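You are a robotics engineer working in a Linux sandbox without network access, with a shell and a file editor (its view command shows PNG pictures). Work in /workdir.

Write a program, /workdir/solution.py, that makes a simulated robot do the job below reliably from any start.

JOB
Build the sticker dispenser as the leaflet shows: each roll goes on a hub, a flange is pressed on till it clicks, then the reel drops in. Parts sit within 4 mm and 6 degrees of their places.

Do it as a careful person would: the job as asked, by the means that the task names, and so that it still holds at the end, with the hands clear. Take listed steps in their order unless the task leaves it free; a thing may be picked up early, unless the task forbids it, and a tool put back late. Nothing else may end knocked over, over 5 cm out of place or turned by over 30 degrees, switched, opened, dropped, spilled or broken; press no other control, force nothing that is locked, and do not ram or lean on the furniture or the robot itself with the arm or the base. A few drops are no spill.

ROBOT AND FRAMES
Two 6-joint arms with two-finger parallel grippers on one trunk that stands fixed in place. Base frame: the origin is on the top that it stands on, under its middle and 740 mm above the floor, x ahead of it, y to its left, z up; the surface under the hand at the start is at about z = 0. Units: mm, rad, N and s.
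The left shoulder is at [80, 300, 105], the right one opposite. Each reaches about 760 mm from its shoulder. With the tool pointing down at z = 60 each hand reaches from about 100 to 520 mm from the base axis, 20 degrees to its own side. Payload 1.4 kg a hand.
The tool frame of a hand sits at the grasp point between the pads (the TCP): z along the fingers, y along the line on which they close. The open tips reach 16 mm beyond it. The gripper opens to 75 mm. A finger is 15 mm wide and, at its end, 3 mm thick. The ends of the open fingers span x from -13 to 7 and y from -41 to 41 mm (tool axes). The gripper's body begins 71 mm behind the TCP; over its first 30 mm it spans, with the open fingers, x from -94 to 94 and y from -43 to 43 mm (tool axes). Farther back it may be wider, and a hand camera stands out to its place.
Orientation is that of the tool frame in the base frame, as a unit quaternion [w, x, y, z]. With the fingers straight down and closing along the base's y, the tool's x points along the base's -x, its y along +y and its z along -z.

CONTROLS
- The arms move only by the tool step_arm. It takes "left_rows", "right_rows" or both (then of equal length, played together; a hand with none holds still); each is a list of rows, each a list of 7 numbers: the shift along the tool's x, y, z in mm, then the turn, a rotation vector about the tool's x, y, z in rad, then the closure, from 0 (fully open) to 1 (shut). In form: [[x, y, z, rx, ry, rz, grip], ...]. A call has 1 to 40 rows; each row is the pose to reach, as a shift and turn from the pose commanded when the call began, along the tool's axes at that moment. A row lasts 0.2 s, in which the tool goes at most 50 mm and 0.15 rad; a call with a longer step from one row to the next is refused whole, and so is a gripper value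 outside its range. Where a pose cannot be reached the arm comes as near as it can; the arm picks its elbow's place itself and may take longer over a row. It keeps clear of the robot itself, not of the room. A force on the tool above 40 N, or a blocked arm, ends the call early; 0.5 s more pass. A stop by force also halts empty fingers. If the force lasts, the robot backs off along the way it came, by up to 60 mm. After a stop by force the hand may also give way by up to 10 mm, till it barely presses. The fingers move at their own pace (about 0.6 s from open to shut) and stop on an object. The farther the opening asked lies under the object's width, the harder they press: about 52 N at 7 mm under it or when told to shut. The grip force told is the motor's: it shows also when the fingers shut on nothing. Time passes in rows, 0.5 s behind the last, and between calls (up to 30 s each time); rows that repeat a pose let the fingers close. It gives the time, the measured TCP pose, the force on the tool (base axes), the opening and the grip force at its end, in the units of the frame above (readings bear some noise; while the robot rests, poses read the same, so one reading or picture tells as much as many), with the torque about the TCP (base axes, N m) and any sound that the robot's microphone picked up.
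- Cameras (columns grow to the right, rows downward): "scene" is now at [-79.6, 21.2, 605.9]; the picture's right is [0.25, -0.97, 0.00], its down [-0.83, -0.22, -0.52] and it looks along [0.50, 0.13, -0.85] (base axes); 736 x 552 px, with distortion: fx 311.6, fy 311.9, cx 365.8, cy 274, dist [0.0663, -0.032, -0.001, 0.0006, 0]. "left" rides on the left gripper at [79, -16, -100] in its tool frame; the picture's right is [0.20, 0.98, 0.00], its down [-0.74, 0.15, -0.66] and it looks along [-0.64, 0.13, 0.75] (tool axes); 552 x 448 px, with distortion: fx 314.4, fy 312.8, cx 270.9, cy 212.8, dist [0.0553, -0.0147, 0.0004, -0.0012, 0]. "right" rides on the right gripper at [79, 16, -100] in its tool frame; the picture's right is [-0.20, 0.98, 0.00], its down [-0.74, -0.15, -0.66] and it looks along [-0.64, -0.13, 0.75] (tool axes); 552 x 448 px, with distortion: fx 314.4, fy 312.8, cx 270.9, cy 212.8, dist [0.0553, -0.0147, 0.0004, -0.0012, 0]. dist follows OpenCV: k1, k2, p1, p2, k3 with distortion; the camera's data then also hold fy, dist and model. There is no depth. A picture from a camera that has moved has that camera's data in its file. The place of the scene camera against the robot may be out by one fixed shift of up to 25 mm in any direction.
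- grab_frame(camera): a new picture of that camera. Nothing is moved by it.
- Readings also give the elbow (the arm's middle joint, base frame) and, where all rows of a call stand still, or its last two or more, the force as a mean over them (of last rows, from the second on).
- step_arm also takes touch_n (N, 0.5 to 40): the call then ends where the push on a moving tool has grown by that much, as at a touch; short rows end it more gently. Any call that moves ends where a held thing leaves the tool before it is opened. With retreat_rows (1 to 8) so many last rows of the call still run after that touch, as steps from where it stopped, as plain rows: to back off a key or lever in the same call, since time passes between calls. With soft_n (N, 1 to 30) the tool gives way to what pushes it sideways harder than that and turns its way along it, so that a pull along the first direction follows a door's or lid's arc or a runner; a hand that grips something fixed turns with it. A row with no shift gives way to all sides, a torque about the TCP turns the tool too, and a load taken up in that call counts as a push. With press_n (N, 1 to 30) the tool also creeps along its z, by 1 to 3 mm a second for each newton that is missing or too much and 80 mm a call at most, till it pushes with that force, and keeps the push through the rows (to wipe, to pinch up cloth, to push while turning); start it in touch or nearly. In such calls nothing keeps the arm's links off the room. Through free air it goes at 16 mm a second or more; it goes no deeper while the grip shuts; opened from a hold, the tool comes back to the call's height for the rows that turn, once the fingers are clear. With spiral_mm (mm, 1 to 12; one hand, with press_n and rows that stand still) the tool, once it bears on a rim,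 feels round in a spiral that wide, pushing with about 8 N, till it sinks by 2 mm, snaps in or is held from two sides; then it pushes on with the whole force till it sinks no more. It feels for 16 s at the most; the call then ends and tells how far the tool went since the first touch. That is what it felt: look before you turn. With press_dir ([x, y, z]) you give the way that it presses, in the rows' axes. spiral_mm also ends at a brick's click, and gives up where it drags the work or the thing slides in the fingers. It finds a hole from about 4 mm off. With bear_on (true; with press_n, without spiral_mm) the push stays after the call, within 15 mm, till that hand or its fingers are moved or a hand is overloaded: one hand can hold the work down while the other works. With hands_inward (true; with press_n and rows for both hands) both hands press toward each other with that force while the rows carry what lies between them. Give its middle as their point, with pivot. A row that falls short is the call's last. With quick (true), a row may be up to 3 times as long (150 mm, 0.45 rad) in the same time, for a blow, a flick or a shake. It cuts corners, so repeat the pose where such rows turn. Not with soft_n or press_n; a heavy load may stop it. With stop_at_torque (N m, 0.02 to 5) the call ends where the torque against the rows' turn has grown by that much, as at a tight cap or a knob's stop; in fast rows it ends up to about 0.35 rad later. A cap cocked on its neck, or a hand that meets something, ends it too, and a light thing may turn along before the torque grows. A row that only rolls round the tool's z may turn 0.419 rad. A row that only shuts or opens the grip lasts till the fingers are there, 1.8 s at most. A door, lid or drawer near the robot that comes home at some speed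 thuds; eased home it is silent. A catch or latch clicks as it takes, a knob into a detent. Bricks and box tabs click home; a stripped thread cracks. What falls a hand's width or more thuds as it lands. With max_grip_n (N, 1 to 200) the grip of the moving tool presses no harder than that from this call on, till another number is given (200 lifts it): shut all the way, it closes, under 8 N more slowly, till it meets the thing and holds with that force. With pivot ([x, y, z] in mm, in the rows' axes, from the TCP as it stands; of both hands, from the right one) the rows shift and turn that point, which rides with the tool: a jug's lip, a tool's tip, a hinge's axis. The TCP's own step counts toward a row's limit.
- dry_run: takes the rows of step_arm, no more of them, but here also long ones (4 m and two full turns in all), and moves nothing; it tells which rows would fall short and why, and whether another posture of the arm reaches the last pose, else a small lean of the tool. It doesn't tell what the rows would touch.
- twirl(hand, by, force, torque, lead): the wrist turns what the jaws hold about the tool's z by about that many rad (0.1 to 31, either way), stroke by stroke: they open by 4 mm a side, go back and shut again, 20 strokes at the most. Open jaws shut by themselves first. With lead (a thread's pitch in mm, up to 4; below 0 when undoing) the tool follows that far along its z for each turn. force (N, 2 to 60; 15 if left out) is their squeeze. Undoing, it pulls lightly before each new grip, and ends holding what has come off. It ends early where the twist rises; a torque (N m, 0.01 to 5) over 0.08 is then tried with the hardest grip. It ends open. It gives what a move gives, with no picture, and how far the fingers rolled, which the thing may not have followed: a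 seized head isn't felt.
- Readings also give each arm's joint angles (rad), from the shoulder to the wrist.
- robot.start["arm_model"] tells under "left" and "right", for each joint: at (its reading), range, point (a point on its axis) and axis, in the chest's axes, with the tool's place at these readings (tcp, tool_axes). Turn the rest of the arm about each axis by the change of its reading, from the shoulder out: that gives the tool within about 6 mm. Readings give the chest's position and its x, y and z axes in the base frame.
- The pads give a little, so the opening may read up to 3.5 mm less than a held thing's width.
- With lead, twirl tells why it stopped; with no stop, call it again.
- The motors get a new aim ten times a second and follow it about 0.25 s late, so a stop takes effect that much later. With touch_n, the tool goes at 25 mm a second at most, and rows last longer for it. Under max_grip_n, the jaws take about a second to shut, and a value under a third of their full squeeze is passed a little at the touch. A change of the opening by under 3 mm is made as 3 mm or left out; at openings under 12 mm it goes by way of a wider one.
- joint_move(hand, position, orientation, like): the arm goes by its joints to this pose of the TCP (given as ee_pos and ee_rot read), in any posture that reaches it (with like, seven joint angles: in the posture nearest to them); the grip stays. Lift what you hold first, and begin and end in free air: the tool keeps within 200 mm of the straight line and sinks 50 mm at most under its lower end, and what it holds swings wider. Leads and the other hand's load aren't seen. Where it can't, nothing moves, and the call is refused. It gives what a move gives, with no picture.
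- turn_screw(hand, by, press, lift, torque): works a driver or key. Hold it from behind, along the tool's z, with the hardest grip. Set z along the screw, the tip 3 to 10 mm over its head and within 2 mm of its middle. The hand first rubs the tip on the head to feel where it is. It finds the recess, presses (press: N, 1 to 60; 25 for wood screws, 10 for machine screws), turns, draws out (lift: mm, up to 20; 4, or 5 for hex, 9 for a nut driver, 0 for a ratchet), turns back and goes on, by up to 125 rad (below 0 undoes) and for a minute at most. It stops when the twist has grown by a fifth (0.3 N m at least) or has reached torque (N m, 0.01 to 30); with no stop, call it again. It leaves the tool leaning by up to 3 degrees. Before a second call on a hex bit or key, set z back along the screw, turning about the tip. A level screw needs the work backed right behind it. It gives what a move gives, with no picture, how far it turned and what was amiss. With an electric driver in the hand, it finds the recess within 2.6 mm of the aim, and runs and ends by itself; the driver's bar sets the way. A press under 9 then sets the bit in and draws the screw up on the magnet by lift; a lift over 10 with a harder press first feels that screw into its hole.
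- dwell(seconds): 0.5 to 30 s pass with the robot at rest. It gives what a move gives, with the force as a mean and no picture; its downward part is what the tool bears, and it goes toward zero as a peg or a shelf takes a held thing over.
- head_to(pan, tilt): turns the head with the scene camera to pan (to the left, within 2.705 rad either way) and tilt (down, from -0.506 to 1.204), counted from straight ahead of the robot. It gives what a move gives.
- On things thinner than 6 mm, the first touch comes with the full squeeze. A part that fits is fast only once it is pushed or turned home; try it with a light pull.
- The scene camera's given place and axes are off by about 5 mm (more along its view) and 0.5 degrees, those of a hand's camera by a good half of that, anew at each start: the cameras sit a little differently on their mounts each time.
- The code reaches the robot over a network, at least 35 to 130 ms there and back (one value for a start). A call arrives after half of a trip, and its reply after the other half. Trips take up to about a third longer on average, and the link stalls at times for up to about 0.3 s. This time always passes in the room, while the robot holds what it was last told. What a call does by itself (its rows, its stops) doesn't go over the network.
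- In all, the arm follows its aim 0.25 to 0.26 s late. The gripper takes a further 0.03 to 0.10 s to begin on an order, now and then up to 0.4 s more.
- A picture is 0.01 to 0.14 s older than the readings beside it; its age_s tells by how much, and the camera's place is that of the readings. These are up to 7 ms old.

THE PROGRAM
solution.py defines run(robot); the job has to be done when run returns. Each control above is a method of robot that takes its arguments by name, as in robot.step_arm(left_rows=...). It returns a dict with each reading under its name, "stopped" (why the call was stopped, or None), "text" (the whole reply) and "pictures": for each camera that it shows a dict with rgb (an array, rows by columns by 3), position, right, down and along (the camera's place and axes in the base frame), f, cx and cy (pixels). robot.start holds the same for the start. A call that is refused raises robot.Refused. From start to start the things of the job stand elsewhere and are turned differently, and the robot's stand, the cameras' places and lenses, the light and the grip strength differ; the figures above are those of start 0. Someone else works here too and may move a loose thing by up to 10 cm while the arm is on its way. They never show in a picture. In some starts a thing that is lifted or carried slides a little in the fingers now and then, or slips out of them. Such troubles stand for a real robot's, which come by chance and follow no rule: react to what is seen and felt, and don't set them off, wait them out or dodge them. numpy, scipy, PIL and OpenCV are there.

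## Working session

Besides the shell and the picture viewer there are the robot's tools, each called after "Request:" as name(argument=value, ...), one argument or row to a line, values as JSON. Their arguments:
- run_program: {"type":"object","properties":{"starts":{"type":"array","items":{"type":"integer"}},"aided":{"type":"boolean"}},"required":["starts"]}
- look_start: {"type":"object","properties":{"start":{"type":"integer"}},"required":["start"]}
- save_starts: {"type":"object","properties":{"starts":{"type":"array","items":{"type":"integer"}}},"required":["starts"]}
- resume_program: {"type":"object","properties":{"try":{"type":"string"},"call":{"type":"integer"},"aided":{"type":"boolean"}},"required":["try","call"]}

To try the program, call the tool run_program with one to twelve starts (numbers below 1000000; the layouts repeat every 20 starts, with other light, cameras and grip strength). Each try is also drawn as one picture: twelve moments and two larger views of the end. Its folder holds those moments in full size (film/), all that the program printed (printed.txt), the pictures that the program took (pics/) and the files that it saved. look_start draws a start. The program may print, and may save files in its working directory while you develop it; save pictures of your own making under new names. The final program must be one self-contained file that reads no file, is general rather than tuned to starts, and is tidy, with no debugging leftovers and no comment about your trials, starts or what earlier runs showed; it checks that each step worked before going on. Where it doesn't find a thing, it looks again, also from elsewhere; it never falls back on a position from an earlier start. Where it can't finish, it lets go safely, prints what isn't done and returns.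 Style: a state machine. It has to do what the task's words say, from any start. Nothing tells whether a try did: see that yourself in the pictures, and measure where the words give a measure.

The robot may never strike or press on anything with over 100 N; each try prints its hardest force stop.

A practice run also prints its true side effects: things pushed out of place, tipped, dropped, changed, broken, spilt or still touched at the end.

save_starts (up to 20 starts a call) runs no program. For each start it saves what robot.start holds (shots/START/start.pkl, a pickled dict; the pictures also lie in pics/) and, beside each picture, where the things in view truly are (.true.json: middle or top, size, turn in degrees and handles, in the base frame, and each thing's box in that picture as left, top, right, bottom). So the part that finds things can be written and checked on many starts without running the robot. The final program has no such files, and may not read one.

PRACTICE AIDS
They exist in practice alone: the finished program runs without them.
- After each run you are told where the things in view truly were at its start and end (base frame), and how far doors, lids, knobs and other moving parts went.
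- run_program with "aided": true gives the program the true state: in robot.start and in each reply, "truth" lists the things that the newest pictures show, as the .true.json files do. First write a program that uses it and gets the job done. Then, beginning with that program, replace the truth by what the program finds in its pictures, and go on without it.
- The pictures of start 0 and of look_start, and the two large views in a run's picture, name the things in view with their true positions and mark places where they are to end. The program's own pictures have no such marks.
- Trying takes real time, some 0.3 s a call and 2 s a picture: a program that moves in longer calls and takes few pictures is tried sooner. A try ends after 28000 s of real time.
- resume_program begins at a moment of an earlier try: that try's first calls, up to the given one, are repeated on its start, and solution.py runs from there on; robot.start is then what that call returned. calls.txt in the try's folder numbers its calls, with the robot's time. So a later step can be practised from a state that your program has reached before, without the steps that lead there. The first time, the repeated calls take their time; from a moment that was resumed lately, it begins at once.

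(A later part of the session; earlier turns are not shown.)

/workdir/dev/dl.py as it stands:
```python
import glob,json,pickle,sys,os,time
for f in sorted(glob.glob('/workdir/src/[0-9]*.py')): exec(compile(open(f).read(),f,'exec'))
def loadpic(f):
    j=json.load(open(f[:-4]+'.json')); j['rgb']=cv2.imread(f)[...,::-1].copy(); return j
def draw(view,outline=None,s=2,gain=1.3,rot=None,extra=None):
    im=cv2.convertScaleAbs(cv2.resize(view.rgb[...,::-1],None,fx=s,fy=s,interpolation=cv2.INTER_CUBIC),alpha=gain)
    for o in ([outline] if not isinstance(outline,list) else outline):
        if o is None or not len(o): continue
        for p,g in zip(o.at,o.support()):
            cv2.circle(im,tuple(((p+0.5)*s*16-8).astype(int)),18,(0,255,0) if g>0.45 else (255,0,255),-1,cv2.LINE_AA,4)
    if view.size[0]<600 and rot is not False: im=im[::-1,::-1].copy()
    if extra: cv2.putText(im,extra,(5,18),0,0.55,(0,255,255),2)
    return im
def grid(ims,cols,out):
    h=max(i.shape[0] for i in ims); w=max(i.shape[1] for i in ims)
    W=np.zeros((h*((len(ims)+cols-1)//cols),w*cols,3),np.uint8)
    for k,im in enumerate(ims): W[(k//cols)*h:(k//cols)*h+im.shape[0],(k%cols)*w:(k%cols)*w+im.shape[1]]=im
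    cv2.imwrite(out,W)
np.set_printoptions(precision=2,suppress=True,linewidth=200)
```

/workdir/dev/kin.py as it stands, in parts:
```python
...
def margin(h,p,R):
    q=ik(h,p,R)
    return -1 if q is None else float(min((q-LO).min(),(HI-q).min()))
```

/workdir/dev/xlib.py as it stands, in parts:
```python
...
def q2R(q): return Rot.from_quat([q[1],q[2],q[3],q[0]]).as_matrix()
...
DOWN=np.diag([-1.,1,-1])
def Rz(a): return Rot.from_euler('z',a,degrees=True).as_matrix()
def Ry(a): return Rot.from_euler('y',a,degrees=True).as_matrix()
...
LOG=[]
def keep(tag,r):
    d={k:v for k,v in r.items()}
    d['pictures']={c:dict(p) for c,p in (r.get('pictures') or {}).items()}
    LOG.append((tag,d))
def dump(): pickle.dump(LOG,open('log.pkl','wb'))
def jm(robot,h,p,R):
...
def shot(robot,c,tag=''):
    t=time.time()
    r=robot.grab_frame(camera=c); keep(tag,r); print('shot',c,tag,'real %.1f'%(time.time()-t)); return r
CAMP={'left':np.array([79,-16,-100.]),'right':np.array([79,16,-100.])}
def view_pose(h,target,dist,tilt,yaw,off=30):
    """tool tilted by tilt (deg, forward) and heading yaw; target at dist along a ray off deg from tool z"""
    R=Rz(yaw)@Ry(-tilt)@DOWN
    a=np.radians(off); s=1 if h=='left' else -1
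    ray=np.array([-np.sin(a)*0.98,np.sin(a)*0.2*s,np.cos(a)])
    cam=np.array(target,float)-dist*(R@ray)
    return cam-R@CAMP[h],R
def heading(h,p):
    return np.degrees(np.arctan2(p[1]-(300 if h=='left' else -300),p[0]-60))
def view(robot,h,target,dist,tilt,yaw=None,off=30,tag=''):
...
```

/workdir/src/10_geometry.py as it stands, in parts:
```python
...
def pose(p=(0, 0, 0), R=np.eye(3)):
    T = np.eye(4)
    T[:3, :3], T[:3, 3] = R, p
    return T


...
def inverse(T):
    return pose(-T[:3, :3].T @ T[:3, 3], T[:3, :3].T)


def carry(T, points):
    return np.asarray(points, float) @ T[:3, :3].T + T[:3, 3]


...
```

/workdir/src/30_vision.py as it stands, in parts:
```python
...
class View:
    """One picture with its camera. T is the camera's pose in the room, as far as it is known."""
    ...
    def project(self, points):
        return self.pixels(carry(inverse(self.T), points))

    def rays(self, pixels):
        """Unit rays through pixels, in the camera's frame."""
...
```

View /workdir/pics/a.png

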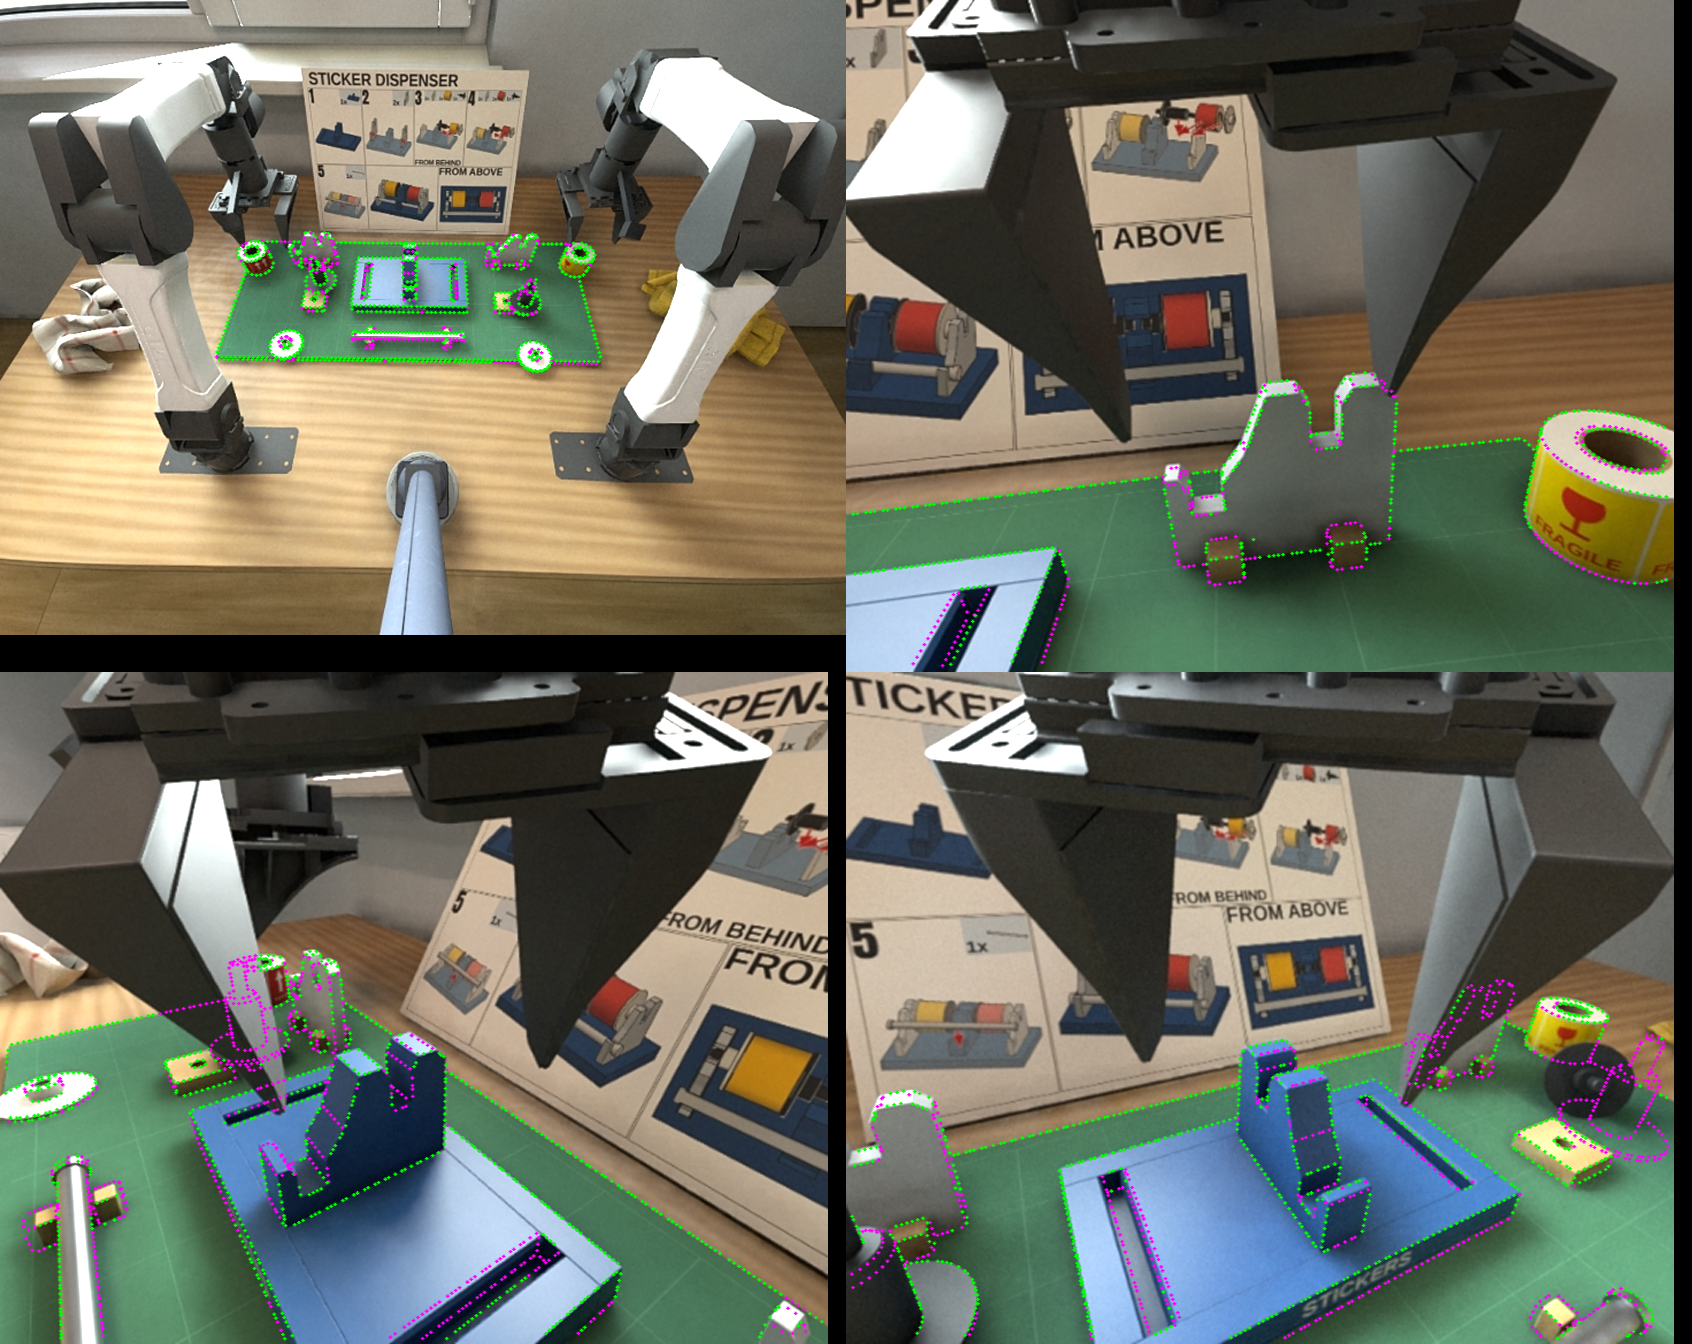

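```bash
cd /workdir && cat > dev/e3.py <<'EOF'
def grip(robot,h,g):
    r=robot.step_arm(**{h+'_rows':[[0,0,0,0,0,0,g]]*3}); keep('pose',r); return r
def plan(robot):
    rng=np.random.default_rng(3)
    tr={t['name']:t for t in robot.start['truth']}
    bx,by,_=tr['green work board']['centre']
    LOG.append(('start',robot.start))
    for h,s in (('left',1),('right',-1)):
        view(robot,h,[400,s*300,0],350,25,tag='up')
        for g in (0.2,0.4,0.6,0.8,1.0,0.0):
            grip(robot,h,g); shot(robot,h,'grip')
        n=0;tries=0
        while n<22 and tries<3000:
            tries+=1
            k=rng.integers(5)
            tg=[[bx+85,by+s*200,50],[bx-20,by+s*185,40],[bx+20,by+s*60,40],[bx+20,by,40],[bx-100,by+s*70,20]][k]
            p,R=view_pose(h,tg,rng.uniform(200,290),rng.uniform(-5,45),heading(h,tg)+rng.uniform(-90,90),rng.uniform(20,32))
            if margin(h,p,R)<0.1 or p[2]<135 or (p+R@CAMP[h])[2]<150: continue
            if max(p[0],(p-166*R[:,2]-44*R[:,0])[0])>bx+110: continue
            if (p-166*R[:,2])[1]*s<-60: continue
            if jm(robot,h,np.array([bx-40,s*250,230.]),Ry(-25)@DOWN) is None: break
            r=jm(robot,h,p,R)
            if r is None: continue
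            keep('pose',r); shot(robot,h,'view'); n+=1
        jm(robot,h,np.array([bx-40,s*250,230.]),Ry(-25)@DOWN)
        jm(robot,h,np.array([300,s*400,230.]),Rz(s*20)@Ry(-25)@DOWN)
def run(robot):
    plan(robot); dump()
EOF
cat dev/kin.py dev/xlib.py dev/e3.py > solution.py
```

```text
(no output)
```

Request:
run_program(
  starts=[19,11,17],
  aided=true,
)

```text
start 19: the program ran to its end; ended at 140 s after 164 calls; force stops 0; side effects: none; picture: runs/005_start19/film.png
truly, at the start (base frame, mm): dispenser base middle [389.0, 127.0, 52.0], turned -63.0 degrees; side cheek middle [440.0, 330.0, 49.0], turned 180.0 degrees; reel hub middle [335.0, 315.0, 55.0], turned 90.0 degrees; yellow sticker roll middle [441.0, -280.0, 21.0], turned 169.0 degrees; side cheek middle [440.0, -70.0, 49.0], turned 180.0 degrees; reel hub middle [335.0, -55.0, 55.0], turned 90.0 degrees; red sticker roll middle [443.0, 512.0, 21.0], turned 89.0 degrees; peel bar middle [254.0, 130.0, 23.0], turned -90.0 degrees; reel flange middle [224.0, 392.0, 15.0], turned -52.0 degrees; reel flange middle [124.0, -145.0, 6.0], turned 119.0 degrees; yellow t-shirt middle [329.0, -428.0, 32.0], its own corners (two of the hem, then the upper outer ends) [[325.0, -349.0, 1.0], [333.0, -421.0, 1.0], [231.0, -477.0, 1.0], [406.0, -373.0, 1.0]], the middle of its top edge [307.0, -512.0, 5.0], 20% lying open; green work board middle [355.0, 130.0, 12.0], turned -90.0 degrees; sticker dispenser leaflet middle [628.0, 89.0, 133.0], turned -92.0 degrees; duster middle [282.0, 695.0, 20.0], its own corners [[341.0, 718.0, 1.0], [401.0, 663.0, 24.0], [206.0, 648.0, 1.0], [282.0, 795.0, 1.0]], 23% lying open
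truly, at the end (base frame, mm): dispenser base middle [389.0, 127.0, 52.0], turned -63.0 degrees; side cheek middle [440.0, 330.0, 49.0], turned 180.0 degrees; reel hub middle [335.0, 315.0, 55.0], turned 90.0 degrees; yellow sticker roll middle [441.0, -280.0, 21.0], turned 169.0 degrees; side cheek middle [440.0, -70.0, 49.0], turned 180.0 degrees; reel hub middle [335.0, -55.0, 55.0], turned 90.0 degrees; red sticker roll middle [443.0, 512.0, 21.0], turned 89.0 degrees; peel bar middle [254.0, 130.0, 23.0], turned -90.0 degrees; reel flange middle [224.0, 392.0, 15.0], turned -52.0 degrees; reel flange middle [124.0, -145.0, 6.0], turned 119.0 degrees; yellow t-shirt middle [329.0, -428.0, 32.0], its own corners (two of the hem, then the upper outer ends) [[325.0, -349.0, 1.0], [333.0, -421.0, 1.0], [231.0, -477.0, 1.0], [406.0, -373.0, 1.0]], the middle of its top edge [307.0, -512.0, 5.0], 20% lying open; duster middle [282.0, 695.0, 20.0], its own corners [[341.0, 718.0, 1.0], [401.0, 663.0, 24.0], [206.0, 648.0, 1.0], [282.0, 795.0, 1.0]], 23% lying open; green work board middle [355.0, 130.0, 12.0], turned -90.0 degrees
[309. -49. 139.] err [-0.3  0.1 -1.1] [-0.  -0.   0.3] q [0.82, 0.25, 0.0, 1.477, 1.258, 1.862, 1.065] F [-1.2, -2.7, -0.2] None t 119.7 real 1.0
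shot right view real 0.6
jm right [ 315. -250.  230.] err [2.9 0.4 2.6] [-0.  -1.1 -0.4] q [0.222, -0.195, 0.0, 1.583, 1.311, 1.669, 0.204] F [1.4, 1.5, 2.2] None t 121.0 real 0.8
jm right [352.  37. 155.] err [ 0.6  2.2 -2. ] [ 0.1 -0.2 -0.1] q [0.859, 0.663, 0.0, 0.815, 1.374, 1.534, -0.129] F [-7.9, -7.3, -6.9] None t 122.4 real 0.9
shot right view real 0.7
jm right [ 315. -250.  230.] err [0.9 0.6 2.3] [-0.1 -0.3  0.4] q [0.222, -0.192, 0.0, 1.576, 1.325, 1.663, 0.194] F [0.7, 0.8, 3.1] None t 123.9 real 0.9
jm right [387.  15. 139.] err [-1.9 -0.8 -3. ] [-0.4  0.5  0. ] q [0.677, 0.578, 0.0, 1.047, 1.265, 1.1, -1.031] F [5.4, 3.6, 1.1] None t 125.2 real 0.8
shot right view real 0.9
jm right [ 315. -250.  230.] err [1.3 1.7 1. ] [ 0.  -0.7  0.5] q [0.225, -0.195, 0.0, 1.587, 1.314, 1.663, 0.197] F [2.8, -0.5, 2.5] None t 126.7 real 0.8
jm right [148.   1. 142.] err [0.  0.6 2.2] [ 0.2 -0.1  0. ] q [1.461, -0.136, 0.0, 1.939, 0.894, 2.084, 0.803] F [0.1, 0.0, 0.1] None t 128.3 real 1.1
shot right view real 0.8
jm right [ 315. -250.  230.] err [ 0.7  0.6 -2.2] [-0.2  0.2  0.1] q [0.223, -0.19, 0.0, 1.59, 1.318, 1.667, 0.199] F [-2.1, 2.3, -4.7] None t 130.0 real 1.1
jm right [414. -59. 144.] err [ 0.1  1.1 -2.9] [0.1 0.3 0.3] q [0.609, 0.604, 0.0, 0.953, 1.422, 1.81, 0.965] F [-7.8, -5.8, -4.8] None t 131.3 real 0.9
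shot right view real 0.7
jm right [ 315. -250.  230.] err [ 0.4  0.8 -0.2] [-0.1  0.2  0.1] q [0.225, -0.19, 0.0, 1.583, 1.325, 1.667, 0.202] F [2.7, 0.8, 4.2] None t 132.8 real 0.9
jm right [317.  54. 151.] err [-2.8  3.2 -3.3] [-0.2  0.3  0.6] q [0.972, 0.56, 0.0, 1.005, 1.292, 1.773, 0.599] F [2.3, 2.5, 0.0] None t 134.1 real 1.1
shot right view real 0.7
jm right [ 315. -250.  230.] err [1.4 0.7 1.7] [-0.  -0.9  0.2] q [0.223, -0.201, 0.0, 1.588, 1.312, 1.667, 0.199] F [1.7, 2.7, 1.7] None t 135.5 real 0.9
jm right [203. -71. 146.] err [0.2 0.9 0.6] [-0.   0.4  0.1] q [1.286, -0.286, 0.0, 2.063, 0.981, 2.231, 0.991] F [1.3, -1.3, -1.0] None t 137.0 real 1.0
shot right view real 0.7
jm right [ 315. -250.  230.] err [ 0.4  0.4 -0.6] [-0.1  0.   0.1] q [0.222, -0.192, 0.0, 1.587, 1.321, 1.665, 0.201] F [-3.9, 1.6, -5.4] None t 138.7 real 1.0
jm right [ 300. -400.  230.] err [ 1.4 -0.5 -0.5] [-0.3  0.3  0.1] q [-0.398, -0.192, 0.0, 1.587, 1.314, 1.555, -0.049] F [3.9, 0.5, 4.3] None t 139.9 real 0.8

start 11: the program ran to its end; ended at 131 s after 164 calls; force stops 0; side effects: none; picture: runs/005_start11/film.png
truly, at the start (base frame, mm): dispenser base middle [375.0, 30.0, 52.0], turned -90.0 degrees; side cheek middle [440.0, 230.0, 49.0], turned 180.0 degrees; reel hub middle [349.0, 245.0, 53.0], turned 107.0 degrees; yellow sticker roll middle [400.0, -322.0, 27.0], turned -172.0 degrees; side cheek middle [440.0, -170.0, 49.0], turned 180.0 degrees; reel hub middle [335.0, -155.0, 55.0], turned 90.0 degrees; red sticker roll middle [419.0, 383.0, 27.0], turned -116.0 degrees; peel bar middle [254.0, 30.0, 23.0], turned -90.0 degrees; reel flange middle [209.0, 374.0, 13.0], turned -145.0 degrees; reel flange middle [240.0, -175.0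, 15.0], turned 66.0 degrees; yellow t-shirt middle [329.0, -528.0, 32.0], its own corners (two of the hem, then the upper outer ends) [[325.0, -449.0, 1.0], [333.0, -521.0, 1.0], [231.0, -577.0, 1.0], [406.0, -473.0, 1.0]], the middle of its top edge [307.0, -612.0, 5.0], 20% lying open; green work board middle [355.0, 30.0, 12.0], turned -90.0 degrees; sticker dispenser leaflet middle [623.0, 50.0, 133.0], turned -92.0 degrees; duster middle [282.0, 595.0, 20.0], its own corners [[341.0, 618.0, 1.0], [401.0, 563.0, 24.0], [206.0, 548.0, 1.0], [282.0, 695.0, 1.0]], 23% lying open
truly, at the end (base frame, mm): dispenser base middle [375.0, 30.0, 52.0], turned -90.0 degrees; side cheek middle [440.0, 230.0, 49.0], turned 180.0 degrees; reel hub middle [349.0, 245.0, 53.0], turned 107.0 degrees; yellow sticker roll middle [400.0, -322.0, 27.0], turned -172.0 degrees; side cheek middle [440.0, -170.0, 49.0], turned 180.0 degrees; reel hub middle [335.0, -155.0, 55.0], turned 90.0 degrees; red sticker roll middle [419.0, 383.0, 27.0], turned -116.0 degrees; peel bar middle [254.0, 30.0, 23.0], turned -90.0 degrees; reel flange middle [209.0, 374.0, 13.0], turned -145.0 degrees; reel flange middle [240.0, -175.0, 15.0], turned 66.0 degrees; yellow t-shirt middle [329.0, -528.0, 32.0], its own corners (two of the hem, then the upper outer ends) [[325.0, -449.0, 1.0], [333.0, -521.0, 1.0], [231.0, -577.0, 1.0], [406.0, -473.0, 1.0]], the middle of its top edge [307.0, -612.0, 5.0], 20% lying open; duster middle [282.0, 595.0, 20.0], its own corners [[341.0, 618.0, 1.0], [401.0, 563.0, 24.0], [206.0, 548.0, 1.0], [282.0, 695.0, 1.0]], 23% lying open; green work board middle [355.0, 30.0, 12.0], turned -90.0 degrees
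320. -139.  139.] err [2.4 0.8 2.2] [ 0.4 -0.8  0.1] q [0.564, 0.115, 0.0, 1.614, 1.361, 1.845, 1.443] F [0.2, -1.1, 2.7] None t 113.5 real 0.7
shot right view real 0.6
jm right [ 315. -250.  230.] err [-0.8  0.4 -1.5] [0.  0.6 0. ] q [0.22, -0.19, 0.0, 1.588, 1.326, 1.662, 0.201] F [1.0, 1.9, 0.4] None t 114.8 real 0.7
jm right [ 328. -175.  178.] err [0.5 0.4 1.3] [0.2 0.1 0.1] q [0.496, -0.206, 0.0, 1.836, 0.998, 1.766, 0.34] F [2.8, -0.3, 2.9] None t 115.8 real 0.9
shot right view real 0.5
jm right [ 315. -250.  230.] err [-0.3  0.2 -1.6] [-0.3  0.  -0.2] q [0.225, -0.195, 0.0, 1.593, 1.319, 1.672, 0.204] F [0.3, 1.8, -0.4] None t 116.8 real 0.6
jm right [ 311. -143.  139.] err [0.3 0.3 1.8] [0.2 0.2 0.2] q [0.592, 0.03, 0.0, 1.717, 1.241, 1.861, 1.084] F [2.2, 1.8, 2.4] None t 117.9 real 0.7
shot right view real 0.6
jm right [ 315. -250.  230.] err [ 1.1  0.1 -1.8] [ 0.1 -0.1 -0.1] q [0.216, -0.195, 0.0, 1.595, 1.312, 1.66, 0.199] F [-2.0, 0.8, -2.9] None t 119.1 real 0.8
jm right [347. -59. 155.] err [ 0.3 -0.5 -2.1] [-0.5  0.2 -0.3] q [0.696, 0.316, 0.0, 1.337, 1.213, 1.534, -0.133] F [-4.1, -3.8, -2.5] None t 120.2 real 0.8
shot right view real 0.6
jm right [ 315. -250.  230.] err [1.3 0.5 5.3] [ 0.3 -1.2  0.4] q [0.218, -0.202, 0.0, 1.576, 1.318, 1.658, 0.192] F [-0.5, 0.9, 0.5] None t 121.4 real 0.7
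jm right [ 311. -155.  141.] err [ 1.3 -0.9 -1.4] [-0.1  0.1 -0. ] q [0.478, 0.25, 0.0, 1.491, 1.421, 1.567, 0.274] F [-2.0, -2.3, -3.4] None t 122.5 real 1.0
shot right view real 0.5
jm right [ 315. -250.  230.] err [-0.1  1.   2.9] [ 0.5 -0.7 -0.1] q [0.222, -0.202, 0.0, 1.585, 1.319, 1.66, 0.204] F [-2.8, 1.1, -3.4] None t 123.7 real 0.7
jm right [378. -86. 139.] err [-0.2 -1.6  0.1] [-0.4  0.2 -0.4] q [0.48, 0.274, 0.0, 1.47, 1.155, 1.096, -1.066] F [2.5, -0.4, 1.3] None t 124.9 real 0.8
shot right view real 0.6
jm right [ 315. -250.  230.] err [2.2 1.5 0.9] [ 0.2 -0.5  0.5] q [0.222, -0.194, 0.0, 1.585, 1.312, 1.66, 0.194] F [1.1, 0.7, 1.8] None t 126.2 real 0.9
jm right [141. -82. 142.] err [0.1 0.2 0.5] [0.  0.2 0. ] q [1.475, -0.405, 0.0, 2.128, 1.07, 2.145, 0.979] F [1.2, 2.7, 2.1] None t 127.8 real 1.0
shot right view real 0.6
jm right [ 315. -250.  230.] err [ 0.7 -0.2 -1.2] [ 0.1 -0.3  0. ] q [0.218, -0.201, 0.0, 1.597, 1.311, 1.662, 0.197] F [-1.2, 0.7, -2.4] None t 129.5 real 1.1
jm right [ 300. -400.  230.] err [ 1.2 -0.8 -0.3] [ 0.1  0.2 -0.1] q [-0.401, -0.19, 0.0, 1.585, 1.314, 1.548, -0.047] F [3.6, -0.3, 2.3] None t 130.7 real 0.8

start 17: the program ran to its end; ended at 124 s after 164 calls; force stops 0; side effects: none; picture: runs/005_start17/film.png
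truly, at the start (base frame, mm): dispenser base middle [366.0, 6.0, 52.0], turned 89.0 degrees; side cheek middle [440.0, 230.0, 49.0], turned 180.0 degrees; reel hub middle [331.0, 182.0, 53.0], turned -105.0 degrees; yellow sticker roll middle [404.0, -266.0, 30.0], turned 106.0 degrees; side cheek middle [440.0, -170.0, 49.0], turned 180.0 degrees; reel hub middle [335.0, -155.0, 55.0], turned 90.0 degrees; red sticker roll middle [447.0, 360.0, 30.0], turned 113.0 degrees; peel bar middle [254.0, 30.0, 23.0], turned -90.0 degrees; reel flange middle [208.0, 273.0, 13.0], turned -164.0 degrees; reel flange middle [238.0, -314.0, 14.0], turned -64.0 degrees; yellow t-shirt middle [329.0, -528.0, 32.0], its own corners (two of the hem, then the upper outer ends) [[325.0, -449.0, 1.0], [333.0, -521.0, 1.0], [231.0, -577.0, 1.0], [406.0, -473.0, 1.0]], the middle of its top edge [307.0, -612.0, 5.0], 20% lying open; green work board middle [355.0, 30.0, 12.0], turned -90.0 degrees; duster middle [282.0, 595.0, 20.0], its own corners [[341.0, 618.0, 1.0], [401.0, 563.0, 24.0], [206.0, 548.0, 1.0], [282.0, 695.0, 1.0]], 23% lying open; sticker dispenser leaflet middle [621.0, 41.0, 133.0], turned -93.0 degrees
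truly, at the end (base frame, mm): dispenser base middle [366.0, 6.0, 52.0], turned 89.0 degrees; side cheek middle [440.0, 230.0, 49.0], turned 180.0 degrees; reel hub middle [331.0, 182.0, 53.0], turned -105.0 degrees; yellow sticker roll middle [404.0, -266.0, 30.0], turned 106.0 degrees; side cheek middle [440.0, -170.0, 49.0], turned 180.0 degrees; reel hub middle [335.0, -155.0, 55.0], turned 90.0 degrees; red sticker roll middle [447.0, 360.0, 30.0], turned 113.0 degrees; peel bar middle [254.0, 30.0, 23.0], turned -90.0 degrees; reel flange middle [208.0, 273.0, 13.0], turned -164.0 degrees; reel flange middle [238.0, -314.0, 14.0], turned -64.0 degrees; yellow t-shirt middle [329.0, -528.0, 32.0], its own corners (two of the hem, then the upper outer ends) [[325.0, -449.0, 1.0], [333.0, -521.0, 1.0], [231.0, -577.0, 1.0], [406.0, -473.0, 1.0]], the middle of its top edge [307.0, -612.0, 5.0], 20% lying open; duster middle [282.0, 595.0, 20.0], its own corners [[341.0, 618.0, 1.0], [401.0, 563.0, 24.0], [206.0, 548.0, 1.0], [282.0, 695.0, 1.0]], 23% lying open; green work board middle [355.0, 30.0, 12.0], turned -90.0 degrees
-139.  139.] err [0.8 0.8 2.6] [ 0.5 -0.6 -0. ] q [0.565, 0.115, 0.0, 1.614, 1.367, 1.843, 1.447] F [-4.2, -4.1, -3.4] None t 107.5 real 0.7
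shot right view real 0.8
jm right [ 315. -250.  230.] err [ 0.9 -0.3 -1.8] [-0.3  0.5 -0.1] q [0.22, -0.185, 0.0, 1.585, 1.325, 1.667, 0.199] F [-2.4, 1.4, -3.6] None t 108.8 real 0.7
jm right [ 328. -175.  178.] err [1.1 1.  0. ] [0.1 0.3 0.2] q [0.497, -0.199, 0.0, 1.834, 0.998, 1.768, 0.342] F [2.9, 0.2, 3.2] None t 109.7 real 0.6
shot right view real 0.6
jm right [ 315. -250.  230.] err [ 0.4 -0.9 -0.9] [-0.3 -0.1 -0.4] q [0.22, -0.195, 0.0, 1.592, 1.318, 1.67, 0.204] F [-2.3, -0.2, -4.5] None t 110.7 real 0.6
jm right [ 311. -143.  139.] err [0.3 0.9 2.6] [0.6 0.1 0.3] q [0.592, 0.026, 0.0, 1.717, 1.239, 1.855, 1.079] F [1.1, 0.4, 2.8] None t 111.7 real 0.6
shot right view real 0.6
jm right [ 315. -250.  230.] err [ 1.9  0.  -1.3] [-0.1 -0.1 -0.2] q [0.218, -0.19, 0.0, 1.59, 1.314, 1.667, 0.202] F [1.3, 2.4, 1.0] None t 112.8 real 0.6
jm right [347. -59. 155.] err [ 0.8 -0.1 -1.8] [-0.3  0.1 -0.2] q [0.696, 0.314, 0.0, 1.339, 1.21, 1.534, -0.133] F [-4.5, -3.4, -4.3] None t 113.9 real 0.7
shot right view real 1.0
jm right [ 315. -250.  230.] err [1.2 0.6 2.5] [ 0.  -0.9  0.4] q [0.222, -0.199, 0.0, 1.583, 1.316, 1.665, 0.195] F [0.2, -0.2, 2.2] None t 115.0 real 0.7
jm right [ 311. -155.  141.] err [ 1.1 -0.9 -3.2] [-0.1 -0.1  0.2] q [0.478, 0.246, 0.0, 1.501, 1.41, 1.569, 0.272] F [1.3, 0.9, 1.0] None t 116.0 real 0.7
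shot right view real 0.6
jm right [ 315. -250.  230.] err [0.2 0.6 3.7] [ 0.2 -0.9 -0.1] q [0.22, -0.202, 0.0, 1.581, 1.319, 1.663, 0.202] F [1.6, 0.8, 3.8] None t 117.1 real 0.7
jm right [378. -86. 139.] err [-0.6 -1.9  0. ] [-0.4  0.2 -0.4] q [0.48, 0.272, 0.0, 1.473, 1.155, 1.096, -1.07] F [-7.8, -2.4, -3.7] None t 118.3 real 0.7
shot right view real 0.6
jm right [ 315. -250.  230.] err [2.6 0.7 1.4] [-0.  -0.5  0.1] q [0.222, -0.19, 0.0, 1.578, 1.318, 1.665, 0.199] F [0.5, -0.4, 0.8] None t 119.6 real 0.7
jm right [141. -82. 142.] err [-0.4  1.   1. ] [0.3 0.4 0.3] q [1.473, -0.407, 0.0, 2.126, 1.065, 2.138, 0.976] F [1.8, 0.8, -0.3] None t 121.1 real 1.0
shot right view real 0.9
jm right [ 315. -250.  230.] err [ 0.1 -0.8 -0.5] [-0.1 -0.5 -0.6] q [0.22, -0.202, 0.0, 1.597, 1.312, 1.67, 0.208] F [-2.1, 0.0, -5.4] None t 122.7 real 1.0
jm right [ 300. -400.  230.] err [-0.5 -0.5 -0.6] [-0.3  0.3 -0.6] q [-0.394, -0.197, 0.0, 1.592, 1.314, 1.564, -0.037] F [-1.0, 0.9, -1.7] None t 123.9 real 0.7
```

```bash
cd /workdir && cat > dev/t2.py <<'EOF'
exec(open('/workdir/dev/dl.py').read())
L=pickle.load(open('runs/005_start17/log.pkl','rb'))
G=[(L[i-1][1],d) for i,(t,d) in enumerate(L) if t=='grip']
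for r,d in G: print(r['left_finger_gap'],r['right_finger_gap'],r['t'],end=' | ')
ims=[]
for k in (5,1,11,10):
    r,d=G[k]; h='left' if k<6 else 'right'
    im=d['pictures'][h]['rgb'][...,::-1]
    im=(255*(im/255.)**0.55).astype(np.uint8)
    im=cv2.resize(im[128:448],None,fx=1.6,fy=1.6,interpolation=cv2.INTER_CUBIC)
    ims.append(im)
grid(ims,2,'pics/a.png')
ims=[]
for s,(x,y) in ((16,(70,190)),(10,(500,60)),(6,(460,80)),(2,(0,140))):
    im=cv2.imread(f'shots/{s}/pics/000_scene.png')[y:y+160,x:x+130]; im=(255*(im/255.)**0.55).astype(np.uint8)
    ims.append(cv2.resize(im,None,fx=3.3,fy=3.3,interpolation=cv2.INTER_CUBIC))
grid(ims,4,'pics/b.png')
EOF
python3 dev/t2.py
```

```text
59.9 75.1 2.9 | 45.1 75.1 4.3 | 30.0 75.1 5.7 | 15.2 75.1 7.1 | 0.0 75.1 8.5 | 75.1 75.1 10.1 | 75.1 59.9 65.4 | 75.1 45.1 66.6 | 75.1 30.0 68.0 | 75.1 15.2 69.4 | 75.1 0.0 70.6 | 75.1 74.7 72.2 | 
```

View /workdir/pics/a.png

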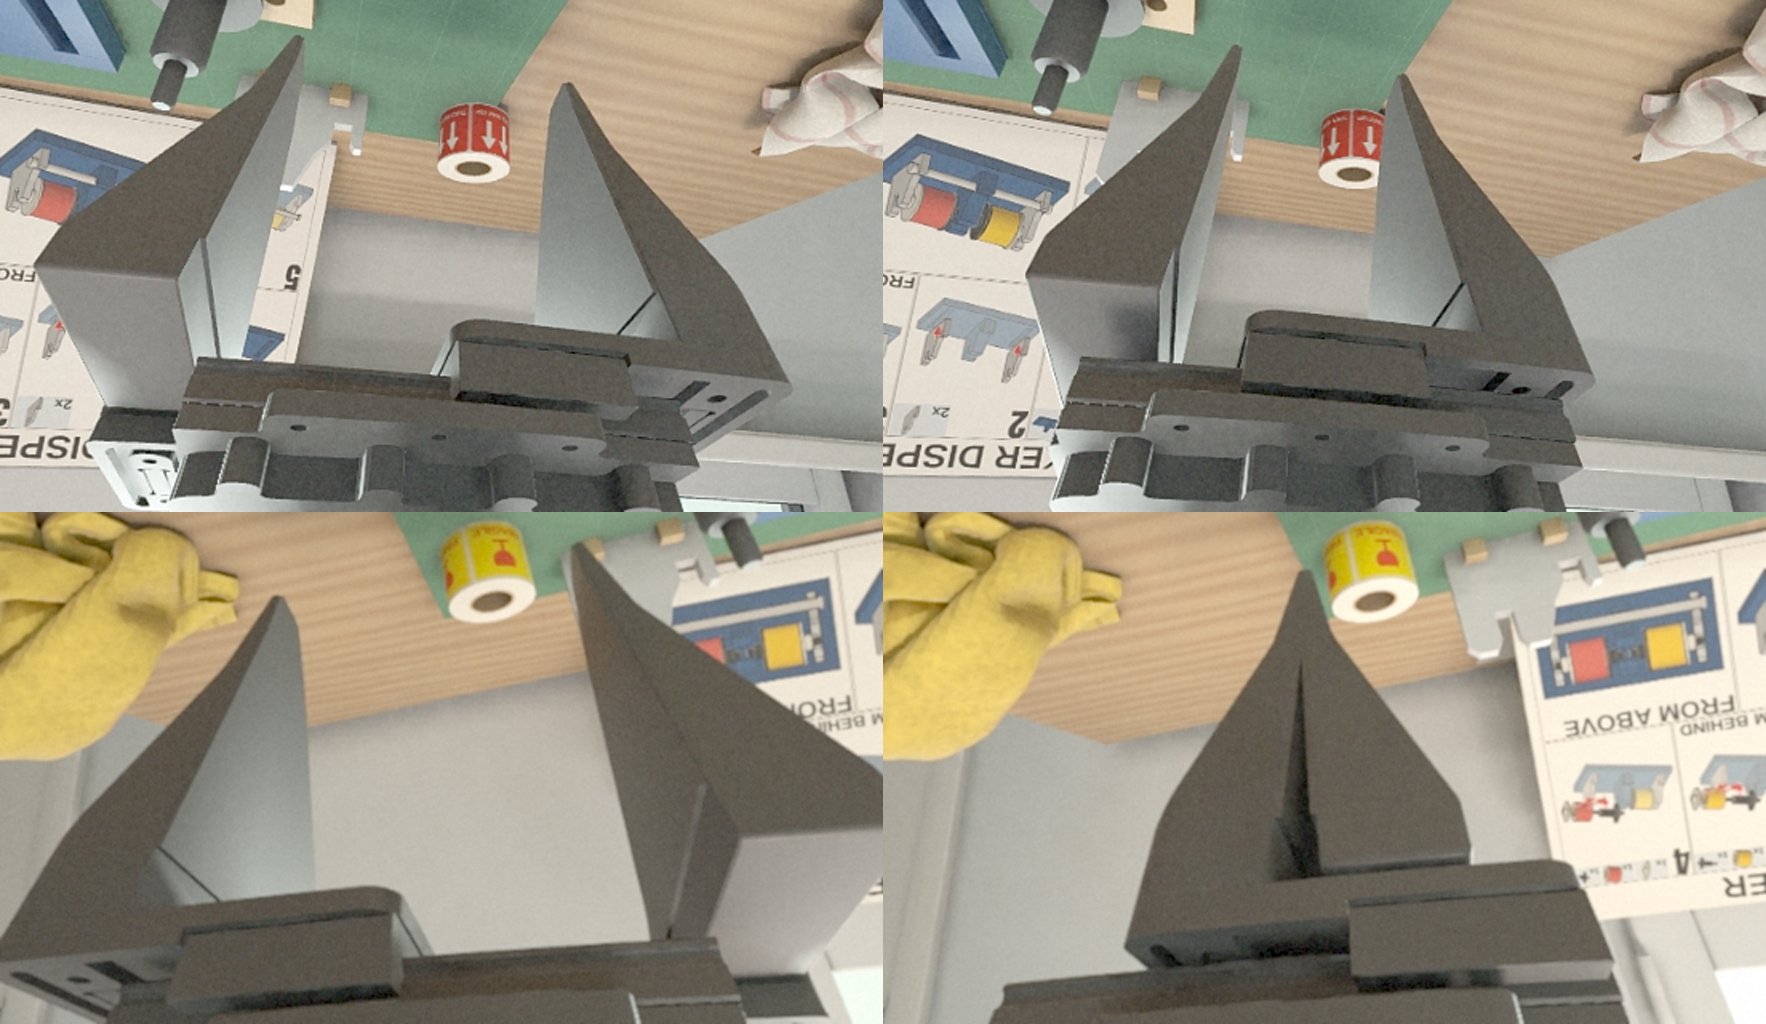

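View /workdir/pics/b.png

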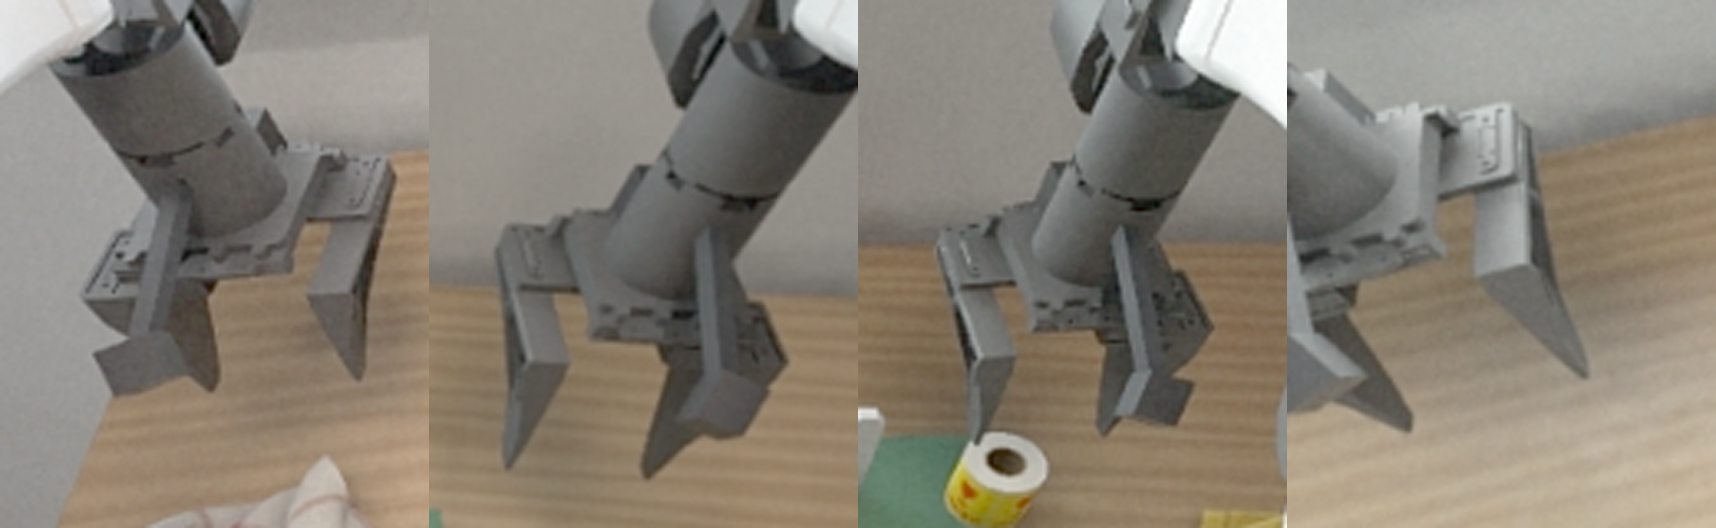

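```bash
cd /workdir && cat > dev/t3.py <<'EOF'
exec(open('/workdir/dev/dl.py').read())
from xlib import q2R
L=pickle.load(open('runs/005_start17/log.pkl','rb'))
G=[(L[i-1][1],d) for i,(t,d) in enumerate(L) if t=='grip']
r,d=G[5]; v=View(d['pictures']['left']); Tt=pose(r['left_ee_pos'],q2R(r['left_ee_rot'])); M=inverse(Tt)@v.T; print(M.round(4))
r,d=G[11]; v2=View(d['pictures']['right']); Tt=pose(r['right_ee_pos'],q2R(r['right_ee_rot'])); print((inverse(Tt)@v2.T).round(4))
def ray(p): return M[:3,:3]@v.rays([(p[0]+.5)/1.6-.5,(p[1]+.5)/1.6-.5+128])
def tri(a,b,s):
    c=M[:3,3]; A=np.zeros((3,3));B=np.zeros(3)
    for p,o in ((a,c-[0,s*37.55,0]),(b,c-[0,s*22.55,0])):
        d=ray(p); P=np.eye(3)-np.outer(d,d); A+=P;B+=P@o
    return np.linalg.solve(A,B)
for n,a,b,s in [('tip',(300,37),(355,45),-1),('ofc',(37,262),(144,273),-1),('kink',(60,225),(160,237),-1),('ifc',(179,277),(278,286),-1),('pad',(203,238),(293,250),-1),
 ('tip',(568,83),(520,75),1),('kink',(727,270),(665,262),1),('root',(792,385),(711,378),1),('pad',(656,292),(581,281),1),('iroot',(678,338),(598,332),1),('carr',(452,325),(364,316),1),('carr2',(460,395),(364,392),1),('carr3',(629,356),(541,346),1)]:
    print(n,s,tri(a,b,s))
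for p in [(568,83),(556,90),(549,112),(541,200),(537,322),(656,292),(620,330),(580,130),(610,200)]:
    d=ray(p);print(p,[ (M[:3,3]+d*(y-M[1,3])/d[1]).round(1) for y in (37.5,39.5)])
EOF
python3 dev/t3.py
cat > dev/e4.py <<'EOF'
def run(robot):
    jm(robot,'left',np.array([300,250,200.]),Ry(-20)@DOWN)
    jm(robot,'right',np.array([300,-250,230.]),Ry(-30)@DOWN)
    def both(tag):
        keep('pose',robot.dwell(seconds=0.5)); shot(robot,'right',tag); shot(robot,'scene',tag)
    for yaw in (0,-90,-140):
        jm(robot,'left',np.array([300,130,200.]),Rz(yaw/2 if yaw<-100 else 0)@Ry(-20)@Rz(yaw if yaw>-100 else -70)@DOWN)
        view(robot,'right',[280,130,260],290,55,85,off=33,tag='x'); both('side')
    dump()
EOF
cat dev/kin.py dev/xlib.py dev/e4.py > solution.py; python3 -c "
exec(open('solution.py').read())
view(None,'right',[280,130,260],290,55,85,off=33)
for yaw in (0,-90,-140): print(margin('left',np.array([300,130,200.]),Rz(yaw/2 if yaw<-100 else 0)@Ry(-20)@Rz(yaw if yaw>-100 else -70)@DOWN))"
```

```text
[[  0.2   -0.74  -0.64  76.87]
 [  0.98   0.15   0.13 -15.99]
 [  0.    -0.66   0.75 -97.79]
 [  0.     0.     0.     1.  ]]
[[  -0.2    -0.74   -0.64   78.16]
 [   0.98   -0.15   -0.13   16.32]
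 [  -0.     -0.66    0.75 -100.95]
 [   0.      0.      0.      1.  ]]
tip -1 [ 0.02 -0.05 25.18]
ofc -1 [ -0.38 -23.93 -51.18]
kink -1 [  0.05 -24.15 -44.51]
ifc -1 [  0.74  -3.38 -51.99]
pad -1 [ -0.09  -2.63 -44.02]
tip 1 [-0.86  3.71 26.75]
kink 1 [ -7.01  31.79 -30.5 ]
root 1 [  0.57  24.91 -59.39]
pad 1 [  1.23   5.25 -44.45]
iroot 1 [  0.61   6.44 -53.47]
carr 1 [ -1.92 -34.02 -54.15]
carr2 1 [ -3.95 -32.57 -64.83]
carr3 1 [  3.09  -5.71 -58.8 ]
(568, 83) [array([ 4.3, 37.5, 18.6]), array([ 1.6, 39.5, 23. ])]
(556, 90) [array([-2.2, 37.5, 24.1]), array([-5.2, 39.5, 28.6])]
(549, 112) [array([-9.1, 37.5, 22. ]), array([-12.3,  39.5,  26.5])]
(541, 200) [array([-26.1,  37.5,   1.2]), array([-29.9,  39.5,   4.9])]
(537, 322) [array([-43.3,  37.5, -27.7]), array([-47.8,  39.5, -25. ])]
(656, 292) [array([  8. ,  37.5, -49.3]), array([  5.4,  39.5, -47.5])]
(620, 330) [array([ -6. ,  37.5, -49.1]), array([ -9.1,  39.5, -47.2])]
(580, 130) [array([ 2.6, 37.5,  0.1]), array([-0.2, 39.5,  3.8])]
(610, 200) [array([  4.6,  37.5, -25.3]), array([  1.9,  39.5, -22.6])]
 right [250. -29. 280.] margin 0.60
0.192573591506092
0.2005131290638793
0.23180421563087705
```

Request:
run_program(
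  starts=[19],
  aided=true,
)

```text
start 19: the program ran to its end; ended at 13 s after 20 calls; force stops 0; side effects: none; picture: runs/006_start19/film.png
truly, at the start (base frame, mm): dispenser base middle [389.0, 127.0, 52.0], turned -63.0 degrees; side cheek middle [440.0, 330.0, 49.0], turned 180.0 degrees; reel hub middle [335.0, 315.0, 55.0], turned 90.0 degrees; yellow sticker roll middle [441.0, -280.0, 21.0], turned 169.0 degrees; side cheek middle [440.0, -70.0, 49.0], turned 180.0 degrees; reel hub middle [335.0, -55.0, 55.0], turned 90.0 degrees; red sticker roll middle [443.0, 512.0, 21.0], turned 89.0 degrees; peel bar middle [254.0, 130.0, 23.0], turned -90.0 degrees; reel flange middle [224.0, 392.0, 15.0], turned -52.0 degrees; reel flange middle [124.0, -145.0, 6.0], turned 119.0 degrees; yellow t-shirt middle [329.0, -428.0, 32.0], its own corners (two of the hem, then the upper outer ends) [[325.0, -349.0, 1.0], [333.0, -421.0, 1.0], [231.0, -477.0, 1.0], [406.0, -373.0, 1.0]], the middle of its top edge [307.0, -512.0, 5.0], 20% lying open; green work board middle [355.0, 130.0, 12.0], turned -90.0 degrees; sticker dispenser leaflet middle [628.0, 89.0, 133.0], turned -92.0 degrees; duster middle [282.0, 695.0, 20.0], its own corners [[341.0, 718.0, 1.0], [401.0, 663.0, 24.0], [206.0, 648.0, 1.0], [282.0, 795.0, 1.0]], 23% lying open
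truly, at the end (base frame, mm): dispenser base middle [389.0, 127.0, 52.0], turned -63.0 degrees; side cheek middle [440.0, 330.0, 49.0], turned 180.0 degrees; reel hub middle [335.0, 315.0, 55.0], turned 90.0 degrees; yellow sticker roll middle [441.0, -280.0, 21.0], turned 169.0 degrees; reel hub middle [335.0, -55.0, 55.0], turned 90.0 degrees; red sticker roll middle [443.0, 512.0, 21.0], turned 89.0 degrees; peel bar middle [254.0, 130.0, 23.0], turned -90.0 degrees; reel flange middle [224.0, 392.0, 15.0], turned -52.0 degrees; reel flange middle [124.0, -145.0, 6.0], turned 119.0 degrees; green work board middle [355.0, 130.0, 12.0], turned -90.0 degrees; sticker dispenser leaflet middle [628.0, 89.0, 133.0], turned -92.0 degrees
jm left [300. 250. 200.] err [ 2.  -0.6  1.4] [-0.6 -0.8 -0.5] q [0.215, -0.213, 0.0, 1.707, 1.292, 1.634, 0.197] F [1.6, 0.5, 3.1] None t 1.2 real 0.9
jm right [ 300. -250.  230.] err [0.7 0.2 2.8] [ 0.1 -0.4  0.1] q [0.251, -0.325, 0.0, 1.696, 1.251, 1.695, 0.216] F [-0.3, -0.3, -0.3] None t 2.5 real 0.9
jm left [300. 130. 200.] err [-0.2  0.7 -0.1] [-0.3  0.2 -0.2] q [0.642, -0.003, 0.0, 1.52, 1.342, 1.772, 0.613] F [-0.6, -1.1, -0.1] None t 3.6 real 0.8
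jm right [250. -29. 280.] err [-0.8 -1.5 -1.1] [-0.1  0.5 -0.4] q [0.724, -0.243, 0.0, 1.641, 0.944, 0.974, -0.49] F [2.6, 0.5, 2.0] None t 4.8 real 0.8
shot right x real 0.9
shot right side real 1.1
shot scene side real 0.8
jm left [300. 130. 200.] err [ 0.  -0.1  0.7] [-0.5 -0.  -0.1] q [0.86, -0.007, 0.0, 1.576, 1.333, 1.829, -0.742] F [-2.6, 3.4, -2.2] None t 7.5 real 0.9
jm right [250. -29. 280.] err [-0.3 -1.  -0.7] [-0.1  0.3 -0.4] q [0.724, -0.243, 0.0, 1.641, 0.939, 0.974, -0.49] F [0.1, -0.3, -1.3] None t 8.3 real 0.5
shot right x real 0.7
shot right side real 0.7
shot scene side real 1.0
jm left [300. 130. 200.] err [-0.2  0.3  0. ] [ 0.4  0.4 -0. ] q [0.658, -0.18, 0.0, 1.716, 1.316, 1.388, -1.759] F [1.6, -1.0, 2.2] None t 11.0 real 0.8
jm right [250. -29. 280.] err [-0.3 -1.  -0.7] [-0.1  0.3 -0.4] q [0.724, -0.243, 0.0, 1.641, 0.939, 0.974, -0.49] F [-0.5, -0.1, -0.1] None t 11.8 real 0.5
shot right x real 0.6
shot right side real 0.6
shot scene side real 0.7
```

```bash
cd /workdir && cat > src/20_parts.py <<'EOF'
EOF
cat > dev/t4.py <<'EOF'
exec(open('/workdir/dev/dl.py').read())
from xlib import q2R
L=pickle.load(open('runs/006_start19/log.pkl','rb'))
ims=[]
for i,(t,d) in enumerate(L):
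    if t=='side' and 'right' in d['pictures']:
        r=L[i-1][1]; v=View(d['pictures']['right']); T=pose(r['left_ee_pos'],q2R(r['left_ee_rot']))
        im=(255*(v.rgb[...,::-1]/255.)**0.6).astype(np.uint8); im=cv2.resize(im,None,fx=1.6,fy=1.6,interpolation=cv2.INTER_CUBIC)
        for y in (-37.5,37.5):
          for x in range(-100,101,20):
            for z in range(-180,21,20):
                if y>0: continue
                p=v.project(carry(T,[x,y,z]))*1.6; cv2.circle(im,tuple(p.astype(int)),4 if x==0 and z==0 else 2,(0,0,255) if x==0 or z==0 else (255,0,0),-1)
        ims.append(im[::-1,::-1])
grid(ims[:2],2,'pics/a.png')
EOF
PYTHONPATH=dev python3 dev/t4.py
```

```text
Traceback (most recent call last):
  File "/workdir/dev/t4.py", line 1, in <module>
    exec(open('/workdir/dev/dl.py').read())
    ~~~~^^^^^^^^^^^^^^^^^^^^^^^^^^^^^^^^^^^
  File "<string>", line 2, in <module>
  File "/workdir/src/00_head.py", line 4, in <module>
    import cv2
ModuleNotFoundError: No module named 'cv2'
```

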